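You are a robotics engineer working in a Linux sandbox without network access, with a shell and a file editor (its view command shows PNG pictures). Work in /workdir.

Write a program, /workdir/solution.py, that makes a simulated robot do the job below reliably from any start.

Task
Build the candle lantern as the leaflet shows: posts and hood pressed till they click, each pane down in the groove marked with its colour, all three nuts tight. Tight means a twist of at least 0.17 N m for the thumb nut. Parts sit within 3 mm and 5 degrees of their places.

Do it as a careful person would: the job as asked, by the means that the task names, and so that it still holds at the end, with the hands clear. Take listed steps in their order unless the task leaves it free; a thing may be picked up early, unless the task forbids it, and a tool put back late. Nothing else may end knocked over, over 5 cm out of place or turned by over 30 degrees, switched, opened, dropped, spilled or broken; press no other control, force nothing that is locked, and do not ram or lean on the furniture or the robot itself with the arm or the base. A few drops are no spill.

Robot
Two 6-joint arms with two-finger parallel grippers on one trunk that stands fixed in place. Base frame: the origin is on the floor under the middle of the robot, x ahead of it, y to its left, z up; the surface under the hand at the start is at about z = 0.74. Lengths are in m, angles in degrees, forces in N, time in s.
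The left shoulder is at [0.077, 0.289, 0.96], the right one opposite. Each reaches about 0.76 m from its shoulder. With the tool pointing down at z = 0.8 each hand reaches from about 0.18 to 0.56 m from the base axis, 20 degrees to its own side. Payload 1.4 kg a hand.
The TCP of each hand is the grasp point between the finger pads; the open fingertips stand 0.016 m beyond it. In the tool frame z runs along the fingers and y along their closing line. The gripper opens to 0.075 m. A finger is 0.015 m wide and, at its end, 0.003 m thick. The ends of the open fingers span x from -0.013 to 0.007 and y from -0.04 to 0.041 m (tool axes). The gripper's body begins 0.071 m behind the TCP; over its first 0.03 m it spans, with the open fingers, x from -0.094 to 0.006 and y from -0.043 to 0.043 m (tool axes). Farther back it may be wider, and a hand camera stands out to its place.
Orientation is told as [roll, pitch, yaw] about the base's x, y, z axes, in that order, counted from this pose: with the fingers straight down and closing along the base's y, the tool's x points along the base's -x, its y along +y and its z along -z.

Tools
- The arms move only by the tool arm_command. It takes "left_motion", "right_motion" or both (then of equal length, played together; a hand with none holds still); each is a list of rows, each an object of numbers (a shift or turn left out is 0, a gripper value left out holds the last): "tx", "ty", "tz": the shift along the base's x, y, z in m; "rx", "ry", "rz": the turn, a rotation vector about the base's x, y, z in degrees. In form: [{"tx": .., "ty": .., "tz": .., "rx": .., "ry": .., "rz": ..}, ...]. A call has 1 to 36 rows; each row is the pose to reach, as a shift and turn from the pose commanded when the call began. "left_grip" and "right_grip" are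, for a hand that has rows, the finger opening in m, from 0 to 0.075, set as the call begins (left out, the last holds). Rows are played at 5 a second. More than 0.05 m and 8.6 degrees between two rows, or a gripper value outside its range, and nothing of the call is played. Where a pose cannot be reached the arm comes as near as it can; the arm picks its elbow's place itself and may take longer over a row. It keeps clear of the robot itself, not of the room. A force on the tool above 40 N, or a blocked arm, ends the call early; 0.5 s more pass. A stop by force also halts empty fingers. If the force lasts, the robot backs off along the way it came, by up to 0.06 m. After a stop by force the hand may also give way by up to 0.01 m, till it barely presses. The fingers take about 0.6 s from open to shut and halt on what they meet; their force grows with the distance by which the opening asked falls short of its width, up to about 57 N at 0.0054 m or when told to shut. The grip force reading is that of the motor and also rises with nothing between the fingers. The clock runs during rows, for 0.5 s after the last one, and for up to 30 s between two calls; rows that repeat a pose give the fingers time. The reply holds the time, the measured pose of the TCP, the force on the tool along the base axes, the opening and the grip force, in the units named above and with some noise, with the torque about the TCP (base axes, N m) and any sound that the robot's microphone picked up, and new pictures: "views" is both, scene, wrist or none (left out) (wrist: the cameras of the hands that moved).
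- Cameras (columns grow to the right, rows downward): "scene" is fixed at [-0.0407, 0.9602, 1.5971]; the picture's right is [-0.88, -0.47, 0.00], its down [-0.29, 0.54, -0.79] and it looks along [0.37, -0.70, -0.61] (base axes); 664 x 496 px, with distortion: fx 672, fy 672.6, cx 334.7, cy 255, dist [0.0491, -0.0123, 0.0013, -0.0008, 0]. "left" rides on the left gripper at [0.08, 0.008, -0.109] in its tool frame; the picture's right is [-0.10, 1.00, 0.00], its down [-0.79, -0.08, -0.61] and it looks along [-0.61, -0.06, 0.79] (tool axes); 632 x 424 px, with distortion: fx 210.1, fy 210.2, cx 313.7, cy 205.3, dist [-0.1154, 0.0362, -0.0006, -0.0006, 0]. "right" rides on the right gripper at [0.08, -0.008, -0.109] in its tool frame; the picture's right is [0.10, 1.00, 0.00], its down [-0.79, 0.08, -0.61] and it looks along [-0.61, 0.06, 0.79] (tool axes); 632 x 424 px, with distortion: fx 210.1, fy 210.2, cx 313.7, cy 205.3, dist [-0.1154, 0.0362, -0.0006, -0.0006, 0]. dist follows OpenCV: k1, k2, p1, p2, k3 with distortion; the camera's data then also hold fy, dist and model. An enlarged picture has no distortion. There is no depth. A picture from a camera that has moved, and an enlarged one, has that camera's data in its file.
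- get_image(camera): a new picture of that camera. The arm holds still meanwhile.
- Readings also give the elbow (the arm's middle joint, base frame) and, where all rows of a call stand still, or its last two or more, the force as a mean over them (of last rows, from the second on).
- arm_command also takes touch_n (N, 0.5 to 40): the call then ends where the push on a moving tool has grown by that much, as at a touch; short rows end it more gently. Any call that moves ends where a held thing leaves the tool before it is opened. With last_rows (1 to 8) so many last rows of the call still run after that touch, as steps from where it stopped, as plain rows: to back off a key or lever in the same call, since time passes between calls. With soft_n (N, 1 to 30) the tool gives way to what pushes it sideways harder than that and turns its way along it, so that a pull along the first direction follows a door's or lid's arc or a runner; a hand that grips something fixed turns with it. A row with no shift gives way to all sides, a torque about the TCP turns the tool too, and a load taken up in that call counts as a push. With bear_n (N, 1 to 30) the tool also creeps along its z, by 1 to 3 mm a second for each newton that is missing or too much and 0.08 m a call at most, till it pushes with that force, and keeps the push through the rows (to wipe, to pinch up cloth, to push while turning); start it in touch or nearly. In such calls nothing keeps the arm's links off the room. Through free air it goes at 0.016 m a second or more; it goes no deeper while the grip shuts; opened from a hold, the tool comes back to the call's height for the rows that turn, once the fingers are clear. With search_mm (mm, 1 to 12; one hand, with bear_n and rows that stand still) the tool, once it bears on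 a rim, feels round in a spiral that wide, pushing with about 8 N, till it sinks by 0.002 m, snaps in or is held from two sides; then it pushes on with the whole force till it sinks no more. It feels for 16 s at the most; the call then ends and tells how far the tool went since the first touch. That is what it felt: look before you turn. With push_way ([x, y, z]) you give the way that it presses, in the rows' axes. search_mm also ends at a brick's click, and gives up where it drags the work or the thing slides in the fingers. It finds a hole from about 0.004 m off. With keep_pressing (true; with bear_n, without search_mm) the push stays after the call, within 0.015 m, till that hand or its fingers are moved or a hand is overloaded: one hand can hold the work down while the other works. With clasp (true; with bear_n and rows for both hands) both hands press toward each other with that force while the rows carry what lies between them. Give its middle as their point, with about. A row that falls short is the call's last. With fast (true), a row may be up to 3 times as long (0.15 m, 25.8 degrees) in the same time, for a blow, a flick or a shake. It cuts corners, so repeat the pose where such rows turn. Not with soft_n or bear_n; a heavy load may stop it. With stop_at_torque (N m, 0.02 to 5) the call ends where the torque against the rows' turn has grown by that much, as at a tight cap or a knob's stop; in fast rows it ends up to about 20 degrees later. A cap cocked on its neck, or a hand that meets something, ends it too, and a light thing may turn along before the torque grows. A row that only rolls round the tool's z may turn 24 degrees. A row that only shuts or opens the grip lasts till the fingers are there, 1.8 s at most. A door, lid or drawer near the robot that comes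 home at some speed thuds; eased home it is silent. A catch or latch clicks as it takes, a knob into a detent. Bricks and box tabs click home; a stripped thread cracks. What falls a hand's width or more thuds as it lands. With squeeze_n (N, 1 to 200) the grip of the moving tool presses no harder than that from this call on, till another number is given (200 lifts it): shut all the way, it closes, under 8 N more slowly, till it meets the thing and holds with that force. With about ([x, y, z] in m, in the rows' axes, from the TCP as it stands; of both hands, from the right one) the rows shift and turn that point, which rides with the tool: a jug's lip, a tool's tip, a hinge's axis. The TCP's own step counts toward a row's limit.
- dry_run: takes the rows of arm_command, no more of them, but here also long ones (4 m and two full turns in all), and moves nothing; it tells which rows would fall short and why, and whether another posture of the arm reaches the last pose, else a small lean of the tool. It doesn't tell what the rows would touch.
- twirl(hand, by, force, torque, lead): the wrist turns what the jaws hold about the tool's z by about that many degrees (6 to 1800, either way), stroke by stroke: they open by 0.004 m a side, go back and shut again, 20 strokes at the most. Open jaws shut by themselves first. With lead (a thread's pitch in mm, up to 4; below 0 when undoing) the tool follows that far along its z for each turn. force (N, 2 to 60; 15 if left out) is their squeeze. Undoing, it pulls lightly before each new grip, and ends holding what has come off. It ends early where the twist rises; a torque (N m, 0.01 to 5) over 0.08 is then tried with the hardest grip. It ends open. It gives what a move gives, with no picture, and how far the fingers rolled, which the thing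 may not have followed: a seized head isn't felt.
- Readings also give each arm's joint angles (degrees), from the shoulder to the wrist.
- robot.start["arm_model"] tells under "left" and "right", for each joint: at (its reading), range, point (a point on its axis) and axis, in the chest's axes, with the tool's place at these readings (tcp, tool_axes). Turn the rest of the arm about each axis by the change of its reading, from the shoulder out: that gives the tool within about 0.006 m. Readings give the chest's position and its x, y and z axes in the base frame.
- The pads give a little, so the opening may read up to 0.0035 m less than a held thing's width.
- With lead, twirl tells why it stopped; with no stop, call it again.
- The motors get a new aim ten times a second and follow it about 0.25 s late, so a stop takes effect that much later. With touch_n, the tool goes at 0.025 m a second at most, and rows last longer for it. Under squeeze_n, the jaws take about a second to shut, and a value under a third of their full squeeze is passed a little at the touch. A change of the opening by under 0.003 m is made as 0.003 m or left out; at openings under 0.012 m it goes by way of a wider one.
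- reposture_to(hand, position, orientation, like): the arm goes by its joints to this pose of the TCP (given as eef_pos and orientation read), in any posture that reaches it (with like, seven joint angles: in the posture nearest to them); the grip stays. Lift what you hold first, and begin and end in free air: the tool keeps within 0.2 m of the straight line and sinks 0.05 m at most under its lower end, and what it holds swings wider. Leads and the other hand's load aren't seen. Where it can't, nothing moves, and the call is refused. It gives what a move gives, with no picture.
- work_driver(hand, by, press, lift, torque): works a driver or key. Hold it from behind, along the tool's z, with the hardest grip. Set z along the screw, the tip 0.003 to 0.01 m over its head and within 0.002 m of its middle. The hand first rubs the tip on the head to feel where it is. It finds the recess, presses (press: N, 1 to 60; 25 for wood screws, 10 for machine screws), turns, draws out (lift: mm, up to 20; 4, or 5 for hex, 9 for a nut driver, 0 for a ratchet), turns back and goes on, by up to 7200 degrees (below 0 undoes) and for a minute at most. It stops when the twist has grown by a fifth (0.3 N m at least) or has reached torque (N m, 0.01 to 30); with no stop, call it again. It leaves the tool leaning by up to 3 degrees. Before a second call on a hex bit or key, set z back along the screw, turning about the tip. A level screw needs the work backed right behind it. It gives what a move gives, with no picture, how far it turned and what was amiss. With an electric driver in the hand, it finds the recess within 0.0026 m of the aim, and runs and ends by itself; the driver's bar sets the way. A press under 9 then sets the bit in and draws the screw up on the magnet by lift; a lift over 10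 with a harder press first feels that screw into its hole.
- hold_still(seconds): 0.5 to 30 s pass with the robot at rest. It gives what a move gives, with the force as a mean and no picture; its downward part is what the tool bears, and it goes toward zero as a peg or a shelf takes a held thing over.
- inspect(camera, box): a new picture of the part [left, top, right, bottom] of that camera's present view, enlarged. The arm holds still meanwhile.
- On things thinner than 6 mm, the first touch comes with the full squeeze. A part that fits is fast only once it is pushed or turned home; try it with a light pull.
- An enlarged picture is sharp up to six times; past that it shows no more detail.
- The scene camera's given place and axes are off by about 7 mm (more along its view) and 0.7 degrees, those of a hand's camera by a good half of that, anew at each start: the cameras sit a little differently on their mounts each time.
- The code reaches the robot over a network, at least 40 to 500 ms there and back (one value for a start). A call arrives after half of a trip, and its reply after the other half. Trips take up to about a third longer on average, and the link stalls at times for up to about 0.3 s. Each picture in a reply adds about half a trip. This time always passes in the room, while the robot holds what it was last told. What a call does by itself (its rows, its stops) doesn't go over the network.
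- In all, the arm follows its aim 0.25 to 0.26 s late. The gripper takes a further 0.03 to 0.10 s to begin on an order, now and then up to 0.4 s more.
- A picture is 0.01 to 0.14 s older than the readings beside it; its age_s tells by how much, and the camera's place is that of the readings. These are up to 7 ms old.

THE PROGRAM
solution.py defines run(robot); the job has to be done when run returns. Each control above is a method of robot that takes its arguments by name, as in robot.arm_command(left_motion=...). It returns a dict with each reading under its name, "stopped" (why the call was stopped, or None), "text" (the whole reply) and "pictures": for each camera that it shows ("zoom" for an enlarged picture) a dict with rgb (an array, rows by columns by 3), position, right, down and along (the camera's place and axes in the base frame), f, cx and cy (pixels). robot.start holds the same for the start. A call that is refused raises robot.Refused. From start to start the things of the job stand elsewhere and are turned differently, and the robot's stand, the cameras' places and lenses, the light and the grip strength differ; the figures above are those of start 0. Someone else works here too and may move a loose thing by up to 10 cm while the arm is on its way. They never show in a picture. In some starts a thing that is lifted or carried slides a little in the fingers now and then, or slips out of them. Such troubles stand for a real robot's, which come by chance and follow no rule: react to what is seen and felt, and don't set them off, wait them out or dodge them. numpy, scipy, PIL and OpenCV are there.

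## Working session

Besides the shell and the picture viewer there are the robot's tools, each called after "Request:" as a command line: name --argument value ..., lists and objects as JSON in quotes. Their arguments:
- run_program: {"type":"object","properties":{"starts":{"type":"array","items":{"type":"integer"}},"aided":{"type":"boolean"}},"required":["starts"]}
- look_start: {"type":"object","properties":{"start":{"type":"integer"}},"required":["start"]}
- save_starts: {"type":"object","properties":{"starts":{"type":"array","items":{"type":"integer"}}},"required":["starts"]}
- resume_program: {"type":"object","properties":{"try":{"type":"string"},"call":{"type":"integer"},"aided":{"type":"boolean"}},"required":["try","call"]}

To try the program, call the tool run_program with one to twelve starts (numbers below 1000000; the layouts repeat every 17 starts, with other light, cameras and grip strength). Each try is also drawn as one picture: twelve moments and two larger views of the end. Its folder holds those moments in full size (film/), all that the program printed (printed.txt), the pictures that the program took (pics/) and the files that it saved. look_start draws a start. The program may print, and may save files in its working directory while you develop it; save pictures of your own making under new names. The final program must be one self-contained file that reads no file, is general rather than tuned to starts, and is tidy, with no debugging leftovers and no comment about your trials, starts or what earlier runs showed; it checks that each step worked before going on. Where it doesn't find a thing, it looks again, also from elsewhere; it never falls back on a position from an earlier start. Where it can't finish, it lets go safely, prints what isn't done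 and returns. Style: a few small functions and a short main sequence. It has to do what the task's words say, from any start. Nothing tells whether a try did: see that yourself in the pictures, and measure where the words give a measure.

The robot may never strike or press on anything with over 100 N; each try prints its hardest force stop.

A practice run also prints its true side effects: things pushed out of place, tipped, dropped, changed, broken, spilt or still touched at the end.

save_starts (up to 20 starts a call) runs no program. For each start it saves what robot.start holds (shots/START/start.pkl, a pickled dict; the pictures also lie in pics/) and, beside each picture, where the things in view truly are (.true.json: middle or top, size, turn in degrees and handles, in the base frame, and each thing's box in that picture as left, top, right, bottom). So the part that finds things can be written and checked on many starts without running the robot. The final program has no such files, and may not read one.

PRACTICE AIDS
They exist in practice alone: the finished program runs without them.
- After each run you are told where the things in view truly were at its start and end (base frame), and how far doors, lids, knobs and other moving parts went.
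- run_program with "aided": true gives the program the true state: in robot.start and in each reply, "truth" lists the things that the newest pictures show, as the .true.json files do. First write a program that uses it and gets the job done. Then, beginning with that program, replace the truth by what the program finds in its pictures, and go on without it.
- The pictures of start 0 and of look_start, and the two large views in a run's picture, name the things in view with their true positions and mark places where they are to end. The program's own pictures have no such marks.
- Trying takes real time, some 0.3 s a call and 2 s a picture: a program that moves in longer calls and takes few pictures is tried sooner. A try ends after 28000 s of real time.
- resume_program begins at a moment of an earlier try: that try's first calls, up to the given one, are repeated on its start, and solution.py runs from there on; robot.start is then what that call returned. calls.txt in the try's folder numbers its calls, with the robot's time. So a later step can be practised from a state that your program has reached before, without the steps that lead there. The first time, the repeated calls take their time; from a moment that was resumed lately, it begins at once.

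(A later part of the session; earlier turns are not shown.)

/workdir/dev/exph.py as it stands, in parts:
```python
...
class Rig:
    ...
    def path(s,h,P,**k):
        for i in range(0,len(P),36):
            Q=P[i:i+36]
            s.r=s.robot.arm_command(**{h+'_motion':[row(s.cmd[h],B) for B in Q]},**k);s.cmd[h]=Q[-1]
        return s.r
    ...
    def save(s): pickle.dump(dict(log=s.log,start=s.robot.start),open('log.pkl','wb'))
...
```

Request:
run_program --starts '[696,680,692,690,683,684,685,688,694,695]'

```text
start 696: the program ran to its end; ended at 2591 s after 1200 calls; force stops 0; side effects: none; picture: runs/026_start696/film.png
truly, at the start (base frame, m): lantern base middle [0.539, 0.06, 0.815], turned -91.0 degrees; column sleeve middle [0.398, -0.274, 0.804], turned -92.0 degrees; column sleeve middle [0.396, -0.31, 0.804], turned -92.0 degrees; column sleeve middle [0.395, -0.346, 0.804], turned -92.0 degrees; candle cup middle [0.587, -0.352, 0.749], turned -168.0 degrees; lantern candle middle [0.69, 0.44, 0.775], turned 136.0 degrees; slotted frame middle [0.653, 0.292, 0.746], turned 175.0 degrees; orange pane middle [0.356, 0.365, 0.808], turned -4.0 degrees; teal pane middle [0.353, 0.329, 0.808], turned -4.0 degrees; orange pane middle [0.346, 0.222, 0.808], turned -4.0 degrees; teal pane middle [0.351, 0.293, 0.808], turned -4.0 degrees; orange pane middle [0.348, 0.258, 0.808], turned -4.0 degrees; teal pane middle [0.343, 0.186, 0.808], turned -4.0 degrees; copper roof middle [0.537, -0.157, 0.773], turned -95.0 degrees; corner post middle [0.402, -0.167, 0.804], turned -92.0 degrees; thumb nut middle [0.663, -0.014, 0.747], turned -33.0 degrees
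truly, at the end (base frame, m): lantern base middle [0.381, 0.052, 0.815], turned 141.0 degrees; column sleeve middle [0.45, 0.078, 0.804], turned -54.0 degrees; column sleeve middle [0.368, -0.021, 0.804], turned -54.0 degrees; column sleeve middle [0.324, 0.1, 0.804], turned -24.0 degrees; candle cup middle [0.382, 0.053, 0.76], turned -114.0 degrees; lantern candle middle [0.382, 0.054, 0.789], turned 96.0 degrees; slotted frame middle [0.381, 0.052, 0.858], turned 141.0 degrees; orange pane middle [0.421, 0.102, 0.811], turned -39.0 degrees; teal pane middle [0.358, 0.113, 0.811], turned 21.0 degrees; orange pane middle [0.403, -0.007, 0.811], turned 21.0 degrees; teal pane middle [0.34, 0.003, 0.811], turned -39.0 degrees; orange pane middle [0.318, 0.062, 0.811], turned -99.0 degrees; teal pane middle [0.444, 0.042, 0.811], turned -99.0 degrees; copper roof middle [0.382, 0.053, 0.897], turned -99.0 degrees; corner post middle [0.438, 0.005, 0.804], turned -54.0 degrees; thumb nut middle [0.324, 0.099, 0.886], turned -71.0 degrees
Mishap: the frame is not where it was

start 680: the program ran to its end; ended at 2473 s after 1270 calls; force stops 0; side effects: none; picture: runs/026_start680/film.png
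truly, at the start (base frame, m): lantern base middle [0.542, 0.029, 0.815], turned 14.0 degrees; column sleeve middle [0.382, -0.219, 0.804], turned -91.0 degrees; column sleeve middle [0.381, -0.255, 0.804], turned -91.0 degrees; column sleeve middle [0.381, -0.291, 0.804], turned -91.0 degrees; candle cup middle [0.463, -0.339, 0.749], turned 4.0 degrees; lantern candle middle [0.405, 0.429, 0.775], turned 96.0 degrees; slotted frame middle [0.577, 0.294, 0.746], turned -96.0 degrees; orange pane middle [0.387, 0.363, 0.808], turned 2.0 degrees; teal pane middle [0.388, 0.327, 0.808], turned 2.0 degrees; orange pane middle [0.393, 0.219, 0.808], turned 2.0 degrees; teal pane middle [0.39, 0.291, 0.808], turned 2.0 degrees; orange pane middle [0.391, 0.255, 0.808], turned 2.0 degrees; teal pane middle [0.394, 0.183, 0.808], turned 2.0 degrees; copper roof middle [0.631, -0.218, 0.773], turned -174.0 degrees; corner post middle [0.383, -0.111, 0.804], turned -91.0 degrees; thumb nut middle [0.373, 0.009, 0.747], turned -65.0 degrees
truly, at the end (base frame, m): lantern base middle [0.416, 0.044, 0.815], turned -79.0 degrees; column sleeve middle [0.43, -0.029, 0.804], turned -49.0 degrees; column sleeve middle [0.472, 0.093, 0.804], turned -49.0 degrees; column sleeve middle [0.346, 0.069, 0.804], turned -34.0 degrees; candle cup middle [0.415, 0.044, 0.76], turned 60.0 degrees; lantern candle middle [0.416, 0.045, 0.789], turned 138.0 degrees; slotted frame middle [0.416, 0.045, 0.858], turned 161.0 degrees; orange pane middle [0.437, 0.105, 0.811], turned -19.0 degrees; teal pane middle [0.374, 0.094, 0.811], turned 41.0 degrees; orange pane middle [0.458, -0.004, 0.811], turned 41.0 degrees; teal pane middle [0.395, -0.016, 0.811], turned -19.0 degrees; orange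 pane middle [0.353, 0.032, 0.811], turned -79.0 degrees; teal pane middle [0.479, 0.057, 0.811], turned -79.0 degrees; copper roof middle [0.416, 0.045, 0.897], turned -79.0 degrees; corner post middle [0.486, 0.02, 0.804], turned -79.0 degrees; thumb nut middle [0.346, 0.069, 0.886], turned -128.0 degrees

start 692: the program ran to its end; ended at 2750 s after 1344 calls; force stops 0; side effects: none; picture: runs/026_start692/film.png
truly, at the start (base frame, m): lantern base middle [0.517, 0.029, 0.815], turned -8.0 degrees; column sleeve middle [0.384, -0.226, 0.804], turned -97.0 degrees; column sleeve middle [0.38, -0.262, 0.804], turned -97.0 degrees; column sleeve middle [0.376, -0.298, 0.804], turned -97.0 degrees; candle cup middle [0.519, -0.461, 0.749], turned -34.0 degrees; lantern candle middle [0.593, 0.454, 0.775], turned -120.0 degrees; slotted frame middle [0.621, 0.322, 0.746], turned -4.0 degrees; orange pane middle [0.421, 0.391, 0.808], turned -17.0 degrees; teal pane middle [0.41, 0.357, 0.808], turned -17.0 degrees; orange pane middle [0.379, 0.254, 0.808], turned -17.0 degrees; teal pane middle [0.4, 0.323, 0.808], turned -17.0 degrees; orange pane middle [0.389, 0.288, 0.808], turned -17.0 degrees; teal pane middle [0.368, 0.219, 0.808], turned -17.0 degrees; copper roof middle [0.547, -0.2, 0.773], turned -72.0 degrees; corner post middle [0.397, -0.119, 0.804], turned -97.0 degrees; thumb nut middle [0.597, 0.195, 0.747], turned -7.0 degrees
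truly, at the end (base frame, m): lantern base middle [0.395, 0.036, 0.815], turned -92.0 degrees; column sleeve middle [0.392, -0.037, 0.804], turned -63.0 degrees; column sleeve middle [0.461, 0.071, 0.804], turned -47.0 degrees; column sleeve middle [0.333, 0.076, 0.804], turned -32.0 degrees; candle cup middle [0.395, 0.036, 0.76], turned 41.0 degrees; lantern candle middle [0.395, 0.035, 0.789], turned 160.0 degrees; slotted frame middle [0.396, 0.037, 0.858], turned -92.0 degrees; orange pane middle [0.43, 0.091, 0.811], turned -32.0 degrees; teal pane middle [0.366, 0.093, 0.811], turned 28.0 degrees; orange pane middle [0.426, -0.02, 0.811], turned 28.0 degrees; teal pane middle [0.361, -0.018, 0.811], turned -32.0 degrees; orange pane middle [0.331, 0.039, 0.811], turned -92.0 degrees; teal pane middle [0.459, 0.034, 0.811], turned -92.0 degrees; copper roof middle [0.396, 0.037, 0.897], turned -92.0 degrees; corner post middle [0.458, -0.003, 0.805], turned -107.0 degrees; thumb nut middle [0.461, 0.071, 0.886], turned -77.0 degrees
Mishap: stopped in row 11 (right hand): the held thing left the tool; the commanded pose is now the measured one
Mishap: stopped in row 8 (left hand): the held thing left the tool; the commanded pose is now the measured one
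Mishap: stopped in row 5 (left hand): the held thing left the tool; the commanded pose is now the measured one

start 690: the program ran to its end; ended at 2757 s after 1289 calls; force stops 0; side effects: none; picture: runs/026_start690/film.png
truly, at the start (base frame, m): lantern base middle [0.667, 0.104, 0.815], turned -167.0 degrees; column sleeve middle [0.473, -0.142, 0.804], turned -94.0 degrees; column sleeve middle [0.471, -0.178, 0.804], turned -94.0 degrees; column sleeve middle [0.468, -0.214, 0.804], turned -94.0 degrees; candle cup middle [0.738, -0.304, 0.749], turned -111.0 degrees; lantern candle middle [0.562, 0.512, 0.775], turned 22.0 degrees; slotted frame middle [0.62, 0.336, 0.746], turned 18.0 degrees; orange pane middle [0.406, 0.405, 0.808], turned 4.0 degrees; teal pane middle [0.408, 0.369, 0.808], turned 4.0 degrees; orange pane middle [0.415, 0.261, 0.808], turned 4.0 degrees; teal pane middle [0.41, 0.333, 0.808], turned 4.0 degrees; orange pane middle [0.413, 0.297, 0.808], turned 4.0 degrees; teal pane middle [0.417, 0.225, 0.808], turned 4.0 degrees; copper roof middle [0.657, -0.133, 0.773], turned -64.0 degrees; corner post middle [0.481, -0.034, 0.804], turned -94.0 degrees; thumb nut middle [0.457, 0.084, 0.747], turned -179.0 degrees
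truly, at the end (base frame, m): lantern base middle [0.426, 0.099, 0.815], turned 165.0 degrees; column sleeve middle [0.445, 0.028, 0.804], turned -45.0 degrees; column sleeve middle [0.479, 0.151, 0.804], turned -60.0 degrees; column sleeve middle [0.354, 0.119, 0.804], turned -44.0 degrees; lantern candle middle [0.426, 0.099, 0.789], turned -23.0 degrees; slotted frame middle [0.426, 0.099, 0.858], turned -75.0 degrees; orange pane middle [0.442, 0.161, 0.811], turned -15.0 degrees; teal pane middle [0.38, 0.144, 0.811], turned 45.0 degrees; orange pane middle [0.471, 0.054, 0.811], turned 45.0 degrees; teal pane middle [0.408, 0.037, 0.811], turned -15.0 degrees; orange pane middle [0.363, 0.082, 0.811], turned -75.0 degrees; teal pane middle [0.488, 0.115, 0.811], turned -75.0 degrees; copper roof middle [0.425, 0.099, 0.897], turned -75.0 degrees; corner post middle [0.497, 0.08, 0.804], turned -76.0 degrees; thumb nut middle [0.354, 0.119, 0.886], turned 124.0 degrees; corner post middle [0.373, 0.047, 0.804], turned -91.0 degrees
Mishap: the hood does not sit in its place

start 683: the program ran to its end; ended at 2541 s after 1266 calls; force stops 0; side effects: none; picture: runs/026_start683/film.png
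truly, at the start (base frame, m): lantern base middle [0.575, 0.091, 0.815], turned -177.0 degrees; column sleeve middle [0.469, -0.15, 0.804], turned -98.0 degrees; column sleeve middle [0.464, -0.186, 0.804], turned -98.0 degrees; column sleeve middle [0.459, -0.221, 0.804], turned -98.0 degrees; candle cup middle [0.531, -0.392, 0.749], turned -41.0 degrees; lantern candle middle [0.645, 0.518, 0.775], turned 116.0 degrees; slotted frame middle [0.672, 0.326, 0.746], turned -90.0 degrees; orange pane middle [0.464, 0.428, 0.808], turned 3.0 degrees; teal pane middle [0.466, 0.392, 0.808], turned 3.0 degrees; orange pane middle [0.471, 0.284, 0.808], turned 3.0 degrees; teal pane middle [0.467, 0.356, 0.808], turned 3.0 degrees; orange pane middle [0.469, 0.32, 0.808], turned 3.0 degrees; teal pane middle [0.473, 0.248, 0.808], turned 3.0 degrees; copper roof middle [0.626, -0.154, 0.773], turned -88.0 degrees; corner post middle [0.484, -0.043, 0.804], turned -98.0 degrees; thumb nut middle [0.542, 0.296, 0.747], turned 177.0 degrees
truly, at the end (base frame, m): lantern base middle [0.422, 0.099, 0.815], turned 165.0 degrees; column sleeve middle [0.441, 0.028, 0.804], turned -43.0 degrees; column sleeve middle [0.475, 0.151, 0.804], turned -60.0 degrees; column sleeve middle [0.35, 0.117, 0.804], turned -45.0 degrees; candle cup middle [0.422, 0.098, 0.76], turned 40.0 degrees; lantern candle middle [0.422, 0.097, 0.789], turned 39.0 degrees; slotted frame middle [0.422, 0.099, 0.858], turned -135.0 degrees; orange pane middle [0.438, 0.161, 0.811], turned -15.0 degrees; teal pane middle [0.377, 0.144, 0.811], turned 45.0 degrees; orange pane middle [0.468, 0.054, 0.811], turned 45.0 degrees; teal pane middle [0.405, 0.036, 0.811], turned -15.0 degrees; orange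 pane middle [0.36, 0.082, 0.811], turned -75.0 degrees; teal pane middle [0.484, 0.116, 0.811], turned -74.0 degrees; copper roof middle [0.422, 0.099, 0.897], turned -75.0 degrees; corner post middle [0.494, 0.08, 0.804], turned -75.0 degrees; thumb nut middle [0.474, 0.151, 0.886], turned 99.0 degrees
Mishap: the right camera does not make out the parts
Mishap: the fingers missed the cup

start 684: the program ran to its end; ended at 2966 s after 1369 calls; force stops 0; side effects: none; picture: runs/026_start684/film.png
truly, at the start (base frame, m): lantern base middle [0.537, 0.027, 0.815], turned 2.0 degrees; column sleeve middle [0.473, -0.206, 0.804], turned -92.0 degrees; column sleeve middle [0.471, -0.242, 0.804], turned -92.0 degrees; column sleeve middle [0.47, -0.278, 0.804], turned -92.0 degrees; candle cup middle [0.672, -0.369, 0.749], turned 82.0 degrees; lantern candle middle [0.775, 0.399, 0.775], turned 145.0 degrees; slotted frame middle [0.613, 0.287, 0.746], turned -59.0 degrees; orange pane middle [0.44, 0.37, 0.808], turned -7.0 degrees; teal pane middle [0.436, 0.334, 0.808], turned -7.0 degrees; orange pane middle [0.423, 0.227, 0.808], turned -7.0 degrees; teal pane middle [0.431, 0.298, 0.808], turned -7.0 degrees; orange pane middle [0.427, 0.263, 0.808], turned -7.0 degrees; teal pane middle [0.419, 0.191, 0.808], turned -7.0 degrees; copper roof middle [0.656, -0.195, 0.773], turned -59.0 degrees; corner post middle [0.476, -0.098, 0.804], turned -92.0 degrees; thumb nut middle [0.395, -0.038, 0.747], turned -92.0 degrees
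truly, at the end (base frame, m): lantern base middle [0.437, 0.039, 0.815], turned -76.0 degrees; column sleeve middle [0.455, -0.033, 0.804], turned -61.0 degrees; column sleeve middle [0.49, 0.09, 0.804], turned -46.0 degrees; column sleeve middle [0.366, 0.059, 0.804], turned -46.0 degrees; candle cup middle [0.437, 0.039, 0.76], turned 166.0 degrees; lantern candle middle [0.437, 0.038, 0.789], turned 98.0 degrees; slotted frame middle [0.437, 0.038, 0.858], turned -136.0 degrees; orange pane middle [0.455, 0.101, 0.811], turned -16.0 degrees; teal pane middle [0.419, -0.023, 0.811], turned -16.0 degrees; orange pane middle [0.482, -0.007, 0.811], turned -136.0 degrees; teal pane middle [0.5, 0.054, 0.811], turned -76.0 degrees; orange pane middle [0.375, 0.023, 0.811], turned -76.0 degrees; teal pane middle [0.392, 0.085, 0.811], turned -136.0 degrees; copper roof middle [0.438, 0.038, 0.897], turned -76.0 degrees; corner post middle [0.508, 0.018, 0.804], turned -61.0 degrees; thumb nut middle [0.366, 0.059, 0.886], turned -151.0 degrees

start 685: the program ran to its end; ended at 2902 s after 1502 calls; force stops 0; side effects: none; picture: runs/026_start685/film.png
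truly, at the start (base frame, m): lantern base middle [0.532, -0.015, 0.815], turned 2.0 degrees; column sleeve middle [0.473, -0.284, 0.804], turned -85.0 degrees; column sleeve middle [0.476, -0.32, 0.804], turned -85.0 degrees; column sleeve middle [0.479, -0.355, 0.804], turned -85.0 degrees; candle cup middle [0.773, -0.418, 0.749], turned -154.0 degrees; lantern candle middle [0.685, 0.424, 0.775], turned -35.0 degrees; slotted frame middle [0.652, 0.242, 0.746], turned 84.0 degrees; orange pane middle [0.455, 0.331, 0.808], turned 14.0 degrees; teal pane middle [0.464, 0.296, 0.808], turned 14.0 degrees; orange pane middle [0.489, 0.191, 0.808], turned 14.0 degrees; teal pane middle [0.472, 0.261, 0.808], turned 14.0 degrees; orange pane middle [0.481, 0.226, 0.808], turned 14.0 degrees; teal pane middle [0.498, 0.156, 0.808], turned 14.0 degrees; copper roof middle [0.61, -0.232, 0.773], turned -90.0 degrees; corner post middle [0.463, -0.176, 0.804], turned -85.0 degrees; thumb nut middle [0.408, -0.019, 0.747], turned -98.0 degrees
truly, at the end (base frame, m): lantern base middle [0.431, 0.004, 0.815], turned 28.0 degrees; column sleeve middle [0.428, -0.07, 0.804], turned -62.0 degrees; column sleeve middle [0.496, 0.04, 0.804], turned -46.0 degrees; column sleeve middle [0.368, 0.043, 0.804], turned -31.0 degrees; candle cup middle [0.431, 0.005, 0.76], turned -82.0 degrees; lantern candle middle [0.433, 0.005, 0.789], turned -51.0 degrees; slotted frame middle [0.431, 0.004, 0.858], turned 88.0 degrees; orange pane middle [0.465, 0.059, 0.811], turned -32.0 degrees; teal pane middle [0.397, -0.051, 0.811], turned -32.0 degrees; orange pane middle [0.461, -0.052, 0.811], turned -152.0 degrees; teal pane middle [0.4, 0.061, 0.811], turned 28.0 degrees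; orange pane middle [0.367, 0.007, 0.811], turned -92.0 degrees; teal pane middle [0.495, 0.002, 0.811], turned -92.0 degrees; copper roof middle [0.431, 0.004, 0.897], turned -92.0 degrees; corner post middle [0.494, -0.035, 0.804], turned -62.0 degrees; thumb nut middle [0.428, -0.07, 0.886], turned -162.0 degrees
Mishap: the pane does not sit in its place
Mishap: the fingers missed the nut

start 688: the program ran to its end; ended at 2547 s after 1253 calls; force stops 0; side effects: none; picture: runs/026_start688/film.png
truly, at the start (base frame, m): lantern base middle [0.648, 0.059, 0.815], turned 155.0 degrees; column sleeve middle [0.475, -0.183, 0.804], turned -90.0 degrees; column sleeve middle [0.475, -0.219, 0.804], turned -90.0 degrees; column sleeve middle [0.475, -0.255, 0.804], turned -90.0 degrees; candle cup middle [0.402, -0.392, 0.749], turned -94.0 degrees; lantern candle middle [0.673, 0.545, 0.775], turned 3.0 degrees; slotted frame middle [0.654, 0.309, 0.746], turned 72.0 degrees; orange pane middle [0.481, 0.419, 0.808], turned 0.0 degrees; teal pane middle [0.481, 0.383, 0.808], turned 0.0 degrees; orange pane middle [0.48, 0.275, 0.808], turned 0.0 degrees; teal pane middle [0.48, 0.347, 0.808], turned 0.0 degrees; orange pane middle [0.48, 0.311, 0.808], turned 0.0 degrees; teal pane middle [0.48, 0.239, 0.808], turned 0.0 degrees; copper roof middle [0.625, -0.217, 0.773], turned -11.0 degrees; corner post middle [0.475, -0.075, 0.804], turned -90.0 degrees; thumb nut middle [0.424, 0.089, 0.747], turned 177.0 degrees
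truly, at the end (base frame, m): lantern base middle [0.421, 0.056, 0.815], turned 157.0 degrees; column sleeve middle [0.429, -0.018, 0.804], turned -53.0 degrees; column sleeve middle [0.48, 0.1, 0.804], turned -54.0 degrees; column sleeve middle [0.352, 0.085, 0.804], turned -54.0 degrees; candle cup middle [0.421, 0.055, 0.76], turned -14.0 degrees; lantern candle middle [0.421, 0.054, 0.789], turned -67.0 degrees; slotted frame middle [0.421, 0.056, 0.858], turned -24.0 degrees; orange pane middle [0.447, 0.114, 0.811], turned -24.0 degrees; teal pane middle [0.383, 0.108, 0.811], turned 37.0 degrees; orange pane middle [0.459, 0.004, 0.811], turned 37.0 degrees; teal pane middle [0.395, -0.003, 0.811], turned -23.0 degrees; orange pane middle [0.357, 0.049, 0.811], turned -83.0 degrees; teal pane middle [0.484, 0.063, 0.811], turned -84.0 degrees; copper roof middle [0.421, 0.056, 0.897], turned 36.0 degrees; corner post middle [0.489, 0.027, 0.804], turned -113.0 degrees; thumb nut middle [0.353, 0.085, 0.886], turned 120.0 degrees
Mishap: the fingers missed the nut
Mishap: the fingers missed the hood

start 694: the program ran to its end; ended at 2358 s after 1223 calls; force stops 0; side effects: none; picture: runs/026_start694/film.png
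truly, at the start (base frame, m): lantern base middle [0.564, 0.065, 0.815], turned 168.0 degrees; column sleeve middle [0.446, -0.189, 0.804], turned -96.0 degrees; column sleeve middle [0.442, -0.225, 0.804], turned -96.0 degrees; column sleeve middle [0.439, -0.261, 0.804], turned -96.0 degrees; candle cup middle [0.684, -0.383, 0.749], turned 5.0 degrees; lantern candle middle [0.738, 0.475, 0.775], turned -32.0 degrees; slotted frame middle [0.658, 0.269, 0.746], turned -175.0 degrees; orange pane middle [0.498, 0.466, 0.808], turned -3.0 degrees; teal pane middle [0.497, 0.43, 0.808], turned -3.0 degrees; orange pane middle [0.492, 0.322, 0.808], turned -3.0 degrees; teal pane middle [0.495, 0.394, 0.808], turned -3.0 degrees; orange pane middle [0.494, 0.358, 0.808], turned -3.0 degrees; teal pane middle [0.49, 0.286, 0.808], turned -3.0 degrees; copper roof middle [0.675, -0.173, 0.773], turned -55.0 degrees; corner post middle [0.456, -0.082, 0.804], turned -96.0 degrees; thumb nut middle [0.37, 0.224, 0.747], turned 14.0 degrees
truly, at the end (base frame, m): lantern base middle [0.428, 0.064, 0.815], turned 162.0 degrees; column sleeve middle [0.443, -0.008, 0.804], turned -49.0 degrees; column sleeve middle [0.483, 0.113, 0.804], turned -49.0 degrees; column sleeve middle [0.357, 0.087, 0.804], turned -49.0 degrees; candle cup middle [0.428, 0.065, 0.76], turned 79.0 degrees; lantern candle middle [0.428, 0.064, 0.789], turned -94.0 degrees; slotted frame middle [0.428, 0.064, 0.858], turned 162.0 degrees; orange pane middle [0.448, 0.125, 0.811], turned -18.0 degrees; teal pane middle [0.386, 0.112, 0.811], turned 42.0 degrees; orange pane middle [0.471, 0.016, 0.811], turned 42.0 degrees; teal pane middle [0.407, 0.003, 0.811], turned -18.0 degrees;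 orange pane middle [0.365, 0.051, 0.811], turned -78.0 degrees; teal pane middle [0.49, 0.077, 0.811], turned -78.0 degrees; copper roof middle [0.428, 0.064, 0.897], turned -78.0 degrees; corner post middle [0.498, 0.041, 0.804], turned -64.0 degrees; thumb nut middle [0.483, 0.114, 0.886], turned -77.0 degrees

start 695: the program ran to its end; ended at 2557 s after 1291 calls; force stops 0; side effects: none; picture: runs/026_start695/film.png
truly, at the start (base frame, m): lantern base middle [0.551, 0.063, 0.815], turned -9.0 degrees; column sleeve middle [0.495, -0.211, 0.804], turned -91.0 degrees; column sleeve middle [0.494, -0.247, 0.804], turned -91.0 degrees; column sleeve middle [0.494, -0.283, 0.804], turned -91.0 degrees; candle cup middle [0.641, -0.347, 0.749], turned -124.0 degrees; lantern candle middle [0.651, 0.498, 0.775], turned 56.0 degrees; slotted frame middle [0.663, 0.324, 0.746], turned -47.0 degrees; orange pane middle [0.475, 0.414, 0.808], turned 0.0 degrees; teal pane middle [0.475, 0.378, 0.808], turned 0.0 degrees; orange pane middle [0.475, 0.27, 0.808], turned 0.0 degrees; teal pane middle [0.475, 0.342, 0.808], turned 0.0 degrees; orange pane middle [0.475, 0.306, 0.808], turned 0.0 degrees; teal pane middle [0.475, 0.234, 0.808], turned 0.0 degrees; copper roof middle [0.657, -0.169, 0.773], turned -116.0 degrees; corner post middle [0.496, -0.103, 0.804], turned -91.0 degrees; thumb nut middle [0.395, 0.296, 0.747], turned 111.0 degrees
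truly, at the end (base frame, m): lantern base middle [0.43, 0.041, 0.815], turned -87.0 degrees; column sleeve middle [0.435, -0.033, 0.804], turned -57.0 degrees; column sleeve middle [0.492, 0.082, 0.804], turned -57.0 degrees; column sleeve middle [0.363, 0.074, 0.804], turned -42.0 degrees; candle cup middle [0.429, 0.041, 0.76], turned -60.0 degrees; lantern candle middle [0.43, 0.04, 0.789], turned 16.0 degrees; slotted frame middle [0.43, 0.04, 0.858], turned -147.0 degrees; orange pane middle [0.458, 0.098, 0.811], turned -26.0 degrees; teal pane middle [0.395, 0.094, 0.811], turned 34.0 degrees; orange pane middle [0.465, -0.013, 0.811], turned 33.0 degrees; teal pane middle [0.401, -0.017, 0.811], turned -26.0 degrees; orange pane middle [0.366, 0.037, 0.811], turned -86.0 degrees; copper roof middle [0.43, 0.04, 0.897], turned -87.0 degrees; corner post middle [0.496, 0.007, 0.805], turned -57.0 degrees; thumb nut middle [0.364, 0.074, 0.886], turned 23.0 degrees; corner post middle [0.368, 0.0, 0.804], turned -102.0 degrees
Mishap: the pane does not sit in its place
A post or the hood may not be clicked in: a click is missing.
```

```bash
cd /workdir; ls runs/026_start695; ls runs/026_start695/pics | wc -l; ls runs/026_start695/pics | tail -5; ls runs/026_start695/film; head -5 runs/026_start695/calls.txt | cut -c1-300; for d in runs/026_start*; do echo $d $(grep -c -i 'snap' $d/calls.txt); done; grep -n -i 'heard\|snap' runs/026_start695/calls.txt | cut -c1-200 | head; grep -n -i 'snap\|clicks' solution.py
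```

```text
calls.txt
film
film.png
pics
printed.txt
solution.py
714
903_zoom.png
904_zoom.json
904_zoom.png
907_zoom.json
907_zoom.png
00_0s.png
01_72s.png
02_132s.png
03_233s.png
04_365s.png
05_565s.png
06_914s.png
07_1134s.png
08_1398s.png
09_1723s.png
10_2119s.png
11_2557s.png
1 0.8 s reposture_to
2 1.7 s reposture_to
3 4.6 s arm_command
4 7.5 s arm_command
5 7.6 s inspect
runs/026_start680 0
runs/026_start683 0
runs/026_start684 0
runs/026_start685 0
runs/026_start688 0
runs/026_start690 0
runs/026_start692 0
runs/026_start694 0
runs/026_start695 0
runs/026_start696 0
343:    clicks: bool = False
710:        self.mount, self.clicks = camera_place(self.lens), 0
743:        self.clicks += sounds.count('snap') + sounds.count('click') - sounds.count('pop')
1010:    def clicks(self):
1011:        """How many more joints were heard to snap in than to pop out."""
1012:        return sum(camera.clicks for camera in (self.scene, *self.arms))
1913:    """Lower a thing to its seat and press it lightly, or ever harder till it clicks.  Returns whether it did."""
1914:    arm, clicks = thing.parent, cell.clicks
1918:        for force in (12, 15, 18, 21, 25, 29) if thing.kind.clicks else (5,):
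1919:            if cell.clicks <= clicks:
1921:    return thing.kind.clicks and cell.clicks > clicks
1941:        if aside > 0.005 or degrees > 5 or height > (0.0005 if kind.clicks else 0.0055):
2274:        if cell.clicks < len(SEATS[POST] + SEATS[HOOD]):
```

View /workdir/runs/026_start695/film.png

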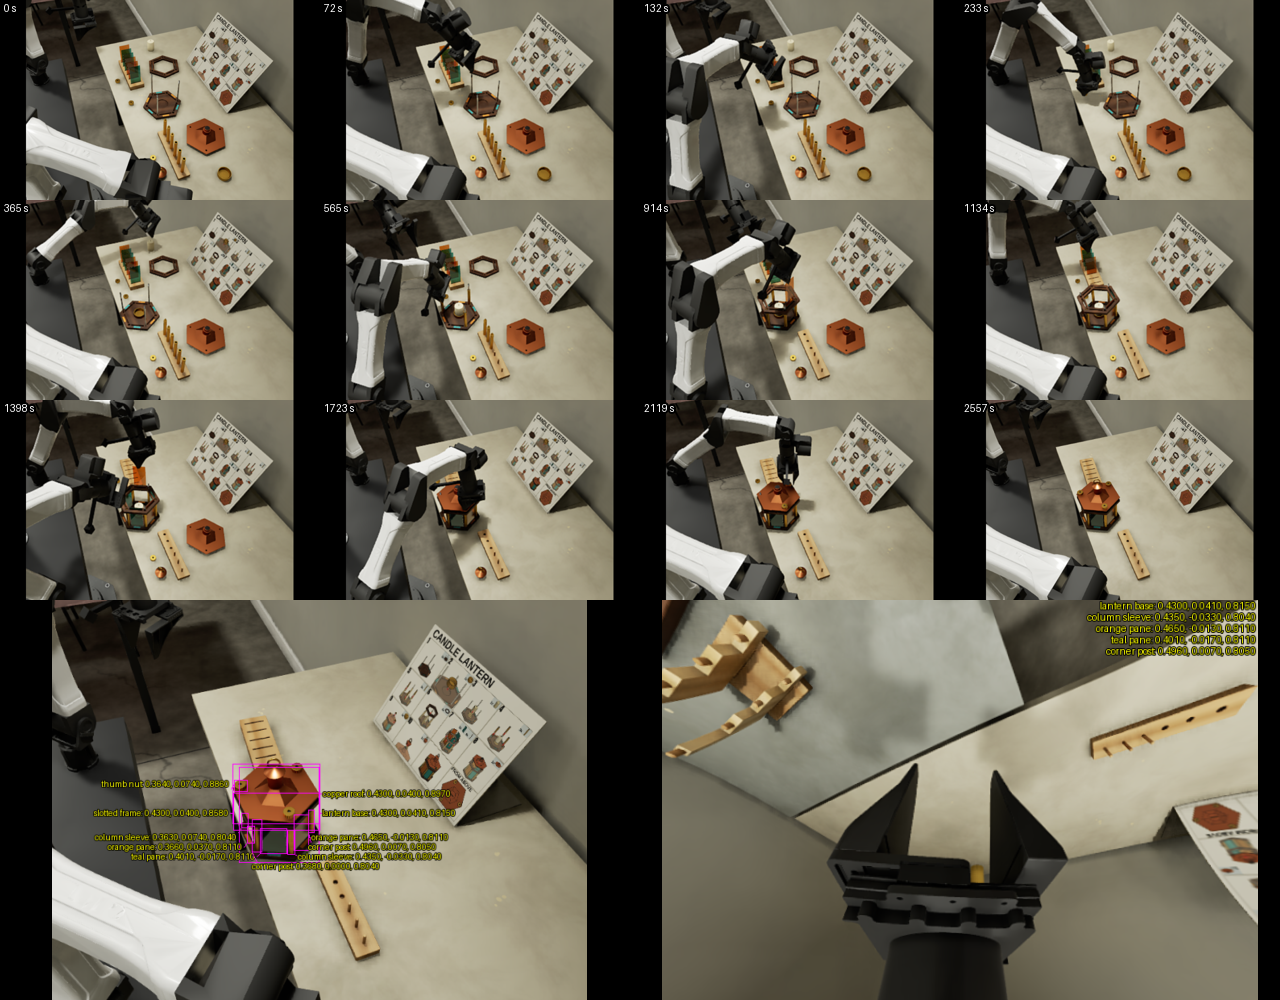

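```bash
cd /workdir && cmp solution.py tmp/final_v3.py && echo same; ls runs | grep '^026'; ls runs/026_start696 runs/026_start696/film; for d in runs/026_start*; do echo "== $d"; cat $d/printed.txt; done
```

```text
same
026_start680
026_start683
026_start684
026_start685
026_start688
026_start690
026_start692
026_start694
026_start695
026_start696
runs/026_start696:
calls.txt
film
film.png
pics
printed.txt
solution.py

runs/026_start696/film:
00_0s.png
01_63s.png
02_123s.png
03_213s.png
04_346s.png
05_560s.png
06_910s.png
07_1122s.png
08_1382s.png
09_1705s.png
10_2105s.png
11_2591s.png
== runs/026_start680
== runs/026_start683
Mishap: the right camera does not make out the parts
Mishap: the fingers missed the cup
== runs/026_start684
== runs/026_start685
Mishap: the pane does not sit in its place
Mishap: the fingers missed the nut
== runs/026_start688
Mishap: the fingers missed the nut
Mishap: the fingers missed the hood
== runs/026_start690
Mishap: the hood does not sit in its place
== runs/026_start692
Mishap: stopped in row 11 (right hand): the held thing left the tool; the commanded pose is now the measured one
Mishap: stopped in row 8 (left hand): the held thing left the tool; the commanded pose is now the measured one
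Mishap: stopped in row 5 (left hand): the held thing left the tool; the commanded pose is now the measured one
== runs/026_start694
== runs/026_start695
Mishap: the pane does not sit in its place
A post or the hood may not be clicked in: a click is missing.
== runs/026_start696
Mishap: the frame is not where it was
```

```bash
cd /workdir && python3 -c "
from PIL import Image
import glob
for d in sorted(glob.glob('runs/026_start*')):
    im=Image.open(d+'/film.png'); l=sorted(glob.glob(d+'/film/11_*'))[0]
    print(d, im.size, Image.open(l).size, l)
"; wc -l solution.py; grep -n -i "click" solution.py
```

```text
runs/026_start680 (1280, 1000) (640, 400) runs/026_start680/film/11_2473s.png
runs/026_start683 (1280, 1000) (640, 400) runs/026_start683/film/11_2541s.png
runs/026_start684 (1280, 1000) (640, 400) runs/026_start684/film/11_2966s.png
runs/026_start685 (1280, 1000) (640, 400) runs/026_start685/film/11_2902s.png
runs/026_start688 (1280, 1000) (640, 400) runs/026_start688/film/11_2547s.png
runs/026_start690 (1280, 1000) (640, 400) runs/026_start690/film/11_2757s.png
runs/026_start692 (1280, 1000) (640, 400) runs/026_start692/film/11_2750s.png
runs/026_start694 (1280, 1000) (640, 400) runs/026_start694/film/11_2358s.png
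runs/026_start695 (1280, 1000) (640, 400) runs/026_start695/film/11_2557s.png
runs/026_start696 (1280, 1000) (640, 400) runs/026_start696/film/11_2591s.png
2281 solution.py
343:    clicks: bool = False
710:        self.mount, self.clicks = camera_place(self.lens), 0
743:        self.clicks += sounds.count('snap') + sounds.count('click') - sounds.count('pop')
1010:    def clicks(self):
1012:        return sum(camera.clicks for camera in (self.scene, *self.arms))
1913:    """Lower a thing to its seat and press it lightly, or ever harder till it clicks.  Returns whether it did."""
1914:    arm, clicks = thing.parent, cell.clicks
1918:        for force in (12, 15, 18, 21, 25, 29) if thing.kind.clicks else (5,):
1919:            if cell.clicks <= clicks:
1921:    return thing.kind.clicks and cell.clicks > clicks
1941:        if aside > 0.005 or degrees > 5 or height > (0.0005 if kind.clicks else 0.0055):
2274:        if cell.clicks < len(SEATS[POST] + SEATS[HOOD]):
2275:            print('A post or the hood may not be clicked in: a click is missing.')
```

View /workdir/runs/026_start696/film.png

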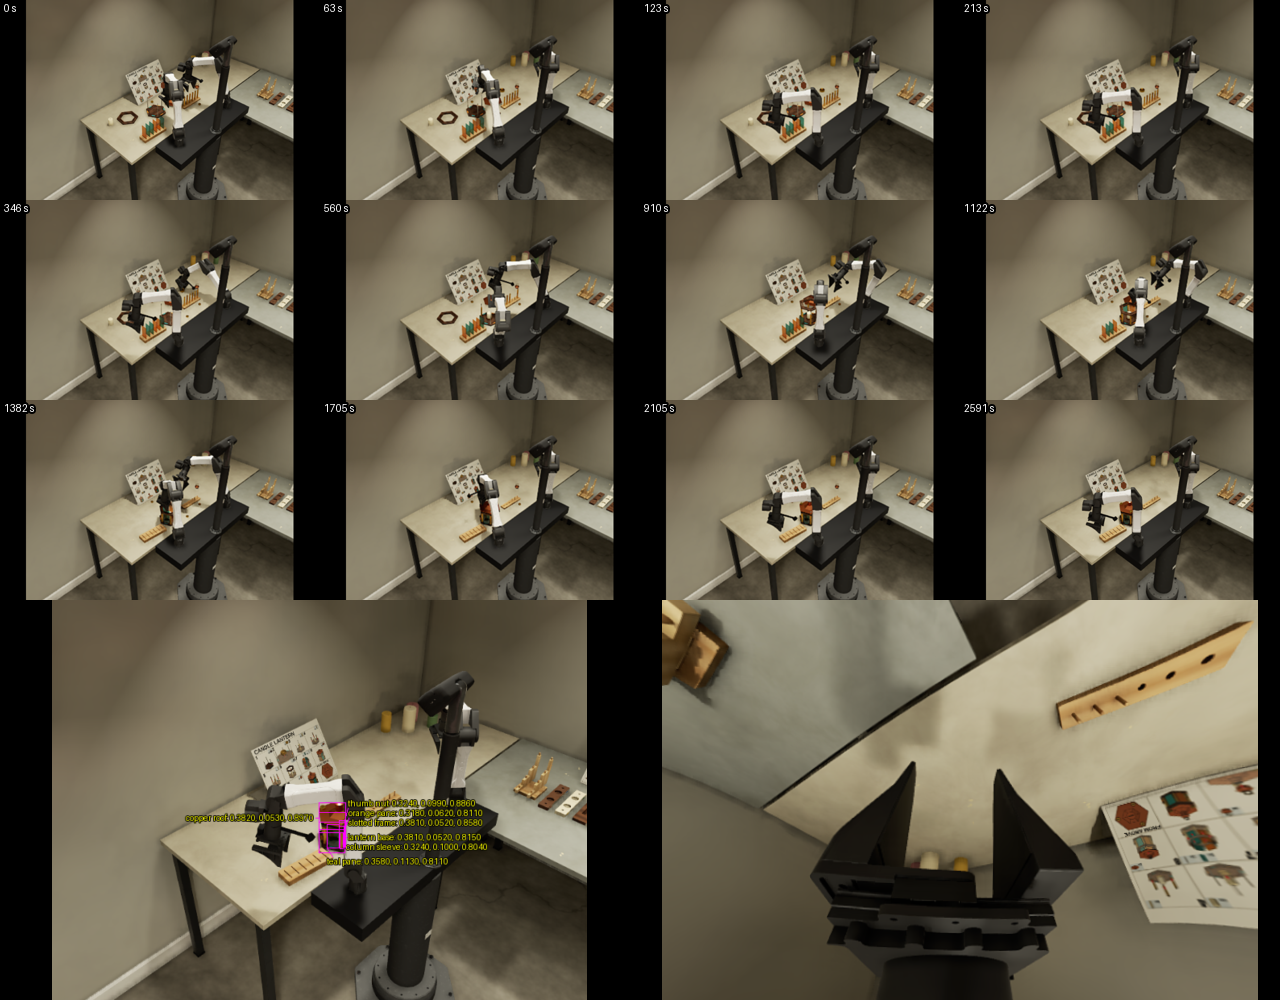

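```bash
cd /workdir && for d in runs/026_start*; do echo "== $d $(ls $d/pics | wc -l)"; ls $d/pics | grep png | tail -6 | tr '\n' ' '; echo; done; sed -n 1905,1965p solution.py; sed -n 2200,2281p solution.py
```

```text
== runs/026_start680 672
891_zoom.png 895_zoom.png 896_zoom.png 906_zoom.png 907_zoom.png 911_zoom.png 
== runs/026_start683 710
907_zoom.png 910_zoom.png 911_zoom.png 921_zoom.png 922_zoom.png 925_zoom.png 
== runs/026_start684 710
892_zoom.png 894_zoom.png 895_zoom.png 905_zoom.png 906_zoom.png 910_zoom.png 
== runs/026_start685 750
956_zoom.png 961_zoom.png 962_zoom.png 972_zoom.png 973_zoom.png 976_zoom.png 
== runs/026_start688 666
984_zoom.png 985_zoom.png 990_zoom.png 991_zoom.png 993_zoom.png 994_zoom.png 
== runs/026_start690 710
988_zoom.png 989_zoom.png 993_zoom.png 994_zoom.png 998_zoom.png 999_zoom.png 
== runs/026_start692 716
921_zoom.png 925_zoom.png 926_zoom.png 936_zoom.png 937_zoom.png 940_zoom.png 
== runs/026_start694 628
983_zoom.png 984_zoom.png 988_zoom.png 989_zoom.png 991_zoom.png 992_zoom.png 
== runs/026_start695 714
890_zoom.png 892_zoom.png 893_zoom.png 903_zoom.png 904_zoom.png 907_zoom.png 
== runs/026_start696 654
956_zoom.png 958_zoom.png 959_zoom.png 969_zoom.png 970_zoom.png 973_zoom.png 
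            return True
        wriggle(thing)
        if caught(thing) if thing.kind is NUT else sunk(cell, thing, seat, mouth):
            return True
    return False


def push_home(cell, thing, seat):
    """Lower a thing to its seat and press it lightly, or ever harder till it clicks.  Returns whether it did."""
    arm, clicks = thing.parent, cell.clicks
    arm.move(tool_at(cell, thing, seat, -0.002), 0.008, False)
    point = apply(thing.place, np.array(thing.kind.grip.point))
    with contextlib.suppress(Trouble):
        for force in (12, 15, 18, 21, 25, 29) if thing.kind.clicks else (5,):
            if cell.clicks <= clicks:
                press(arm, point, force)
    return thing.kind.clicks and cell.clicks > clicks


def insert(cell, thing, way):
    """Take a thing, lower it into the seat at the end of its way, and see that it stays there."""
    take(cell, thing, way)
    kind, arm, lantern = thing.kind, way.arm, cell.lantern
    seat, rise = inverse(lantern.place) @ way.end, kind.mouths[0] + HOVER
    go_alone(cell, arm, *arm.way([tool_at(cell, thing, seat, rise)]))
    travel(cell, arm.partner, viewpoint(cell, thing, way, rise), WIDE)
    measure(cell, arm, thing)
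    for mouth in kind.mouths:
        if not enter(cell, thing, seat, mouth) and mouth == kind.mouths[0]:
            raise Trouble(f'the {kind.name} does not go in')
    thing.done = push_home(cell, thing, seat)
    release(thing)
    rise_by(arm, 0.03)
    if not thing.done:
        measure(cell, arm, thing)
        aside, height, degrees = off_seat(cell, thing, seat)
        if aside > 0.005 or degrees > 5 or height > (0.0005 if kind.clicks else 0.0055):
            raise Trouble(f'the {kind.name} does not sit in its place')
    thing.put(lantern.place @ seat, lantern)
    lantern.put(upright(lantern.place))


# ---------------------------------------------------------------- screwing the nuts down

NUT_OPENING = NUT.grip.width + 0.012
SNUG, TIGHT = 0.06, 0.25


def stroke(cell, arm, nut, hold):
    """The longest run of postures, 8 degrees apart, in which a hand can turn a nut clockwise."""
    obstacles, runs = cell.obstacles([nut]), [[]]
    for angle in range(0, 720, 8):
        angles = arm.solve(raised(nut.place, 0.001) @ turned(-angle) @ hold)
        if angles is not None and strain(angles) < 2.5 and crowding(arm.places(angles), NUT_OPENING, obstacles) < 1:
            runs[-1].append(angles)
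        else:
            runs.append([])
    return max(runs, key=len)


def nearest(arm, path):
def part_for(cell, kind, seat):
    """The nearest loose part that suits a seat."""
    parts = [thing for thing in cell.all(kind) if not thing.done]
    if kind is PANE:
        parts = [pane for pane in parts if pane.orange == cell.marks[round(heading(seat[:3, 3])) % 360]]
    return min(parts, key=lambda thing: norm((thing.place - cell.lantern.place @ seat)[:3, 3]))


def plan_to(cell, thing, seat):
    return plan(cell, thing, cell.lantern.place @ seat, thing.kind.mouths[0] + HOVER)


def next_seat(cell, kind):
    """The seat to fill next.  Of the slots the hardest goes first, while others are left to pass a pane over."""
    seats = open_seats(cell, kind)
    if kind is PANE:
        return max(seats, key=lambda seat: plan_to(cell, part_for(cell, kind, seat), seat).cost)
    return seats[0]


def pass_over(cell, pane, seat, limit):
    """Stand a pane in a slot from which the other hand can take it to its own, if that costs less than the limit."""
    place, parent, options = pane.place, pane.parent, []
    for slot in open_seats(cell, PANE):
        first = plan_to(cell, pane, slot)
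        pane.put(cell.lantern.place @ slot)
        options.append((first.cost + plan_to(cell, pane, seat).cost, first))
        pane.put(place, parent)
    cost, way = min(options, key=lambda option: option[0])
    if cost < limit:
        insert(cell, pane, way)


def bring(cell, thing, seat):
    """Bring a part to its seat; by way of another place, if one grip does not serve."""
    way = plan_to(cell, thing, seat)
    steep = way.tilt > {HOOD: 26, CUP: 42, CANDLE: 42, NUT: 42, PANE: 42}.get(thing.kind, 50)
    if steep or way.cost > AWKWARD:
        if thing.kind is PANE:
            pass_over(cell, thing, seat, way.cost + AWKWARD * steep)
        elif thing.kind not in UNSTEADY:
            move_aside(cell, thing)
        way = plan_to(cell, thing, seat)
    insert(cell, thing, way)


def install(cell, thing, seat):
    on_rod = thing.kind is NUT and thing.parent is cell.lantern and norm((thing.local - seat)[:2, 3]) < 0.005
    if not (thing.done or on_rod):
        set_upright(cell, thing, seat)
        bring(cell, thing, seat)
    if thing.kind is NUT:
        screw_down(cell, thing, raised(seat, -THREAD))
    thing.done = True


def build(cell, kind):
    """Install all parts of a kind.  The first nuts are tried again, as the later ones may have slackened them."""
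    steps = []
    for _ in SEATS[kind]:
        seat = next_seat(cell, kind)
        steps.append((part_for(cell, kind, seat), seat))
        persist(install, cell, *steps[-1])
    for step in steps[:-1] if kind is NUT else ():
        persist(install, cell, *step)


def run(robot):
    cell = Cell(robot)
    try:
        persist(survey, cell)
        set_up_base(cell)
        for kind in SEATS:
            build(cell, kind)
        if cell.clicks < len(SEATS[POST] + SEATS[HOOD]):
            print('A post or the hood may not be clicked in: a click is missing.')
    except Trouble as trouble:
        undone = [kind.name for kind in SEATS if sum(thing.done for thing in cell.all(kind)) < len(SEATS[kind])]
        print(f'The lantern is unfinished ({trouble}). Not done:', ', '.join(undone))
    withdraw(cell)
```

```bash
cd /workdir && python3 - <<'E'
from PIL import Image, ImageDraw
import glob, os, json
rows=[]
for d in sorted(glob.glob('runs/026_start*')):
    fs=sorted(glob.glob(d+'/pics/*.png'), key=lambda f:int(os.path.basename(f).split('_')[0]))
    print(d, [os.path.basename(f) for f in fs[-6:]], Image.open(fs[-1]).size)
    rows.append((d, fs[-4:]))
for k in range(2):
    sheet=Image.new('RGB',(4*320,5*260))
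    for r,(d,fs) in enumerate(rows[5*k:5*k+5]):
        for c,f in enumerate(fs):
            im=Image.open(f).convert('RGB'); im.thumbnail((320,260))
            sheet.paste(im,(c*320,r*260))
            ImageDraw.Draw(sheet).text((c*320+3,r*260+3), d[-3:]+' '+os.path.basename(f), fill=(255,255,0))
    sheet.save(f'tmp/end026_{k}.png')
E
```

```text
runs/026_start680 ['1316_zoom.png', '1317_zoom.png', '1319_zoom.png', '1320_zoom.png', '1323_zoom.png', '1324_zoom.png'] (632, 421)
runs/026_start683 ['1311_zoom.png', '1312_zoom.png', '1316_zoom.png', '1317_zoom.png', '1320_zoom.png', '1321_zoom.png'] (632, 421)
runs/026_start684 ['1417_zoom.png', '1418_zoom.png', '1421_zoom.png', '1422_zoom.png', '1426_zoom.png', '1427_zoom.png'] (632, 421)
runs/026_start685 ['1549_zoom.png', '1550_zoom.png', '1554_zoom.png', '1555_zoom.png', '1559_zoom.png', '1560_zoom.png'] (632, 421)
runs/026_start688 ['1299_zoom.png', '1300_zoom.png', '1304_zoom.png', '1305_zoom.png', '1307_zoom.png', '1308_zoom.png'] (632, 421)
runs/026_start690 ['1337_zoom.png', '1338_zoom.png', '1340_zoom.png', '1341_zoom.png', '1344_zoom.png', '1345_zoom.png'] (632, 421)
runs/026_start692 ['1391_zoom.png', '1392_zoom.png', '1396_zoom.png', '1397_zoom.png', '1399_zoom.png', '1400_zoom.png'] (632, 421)
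runs/026_start694 ['1268_zoom.png', '1269_zoom.png', '1273_zoom.png', '1274_zoom.png', '1276_zoom.png', '1277_zoom.png'] (632, 421)
runs/026_start695 ['1336_zoom.png', '1337_zoom.png', '1340_zoom.png', '1341_zoom.png', '1345_zoom.png', '1346_zoom.png'] (632, 421)
runs/026_start696 ['1248_zoom.png', '1249_zoom.png', '1252_zoom.png', '1253_zoom.png', '1255_zoom.png', '1256_zoom.png'] (632, 421)
```

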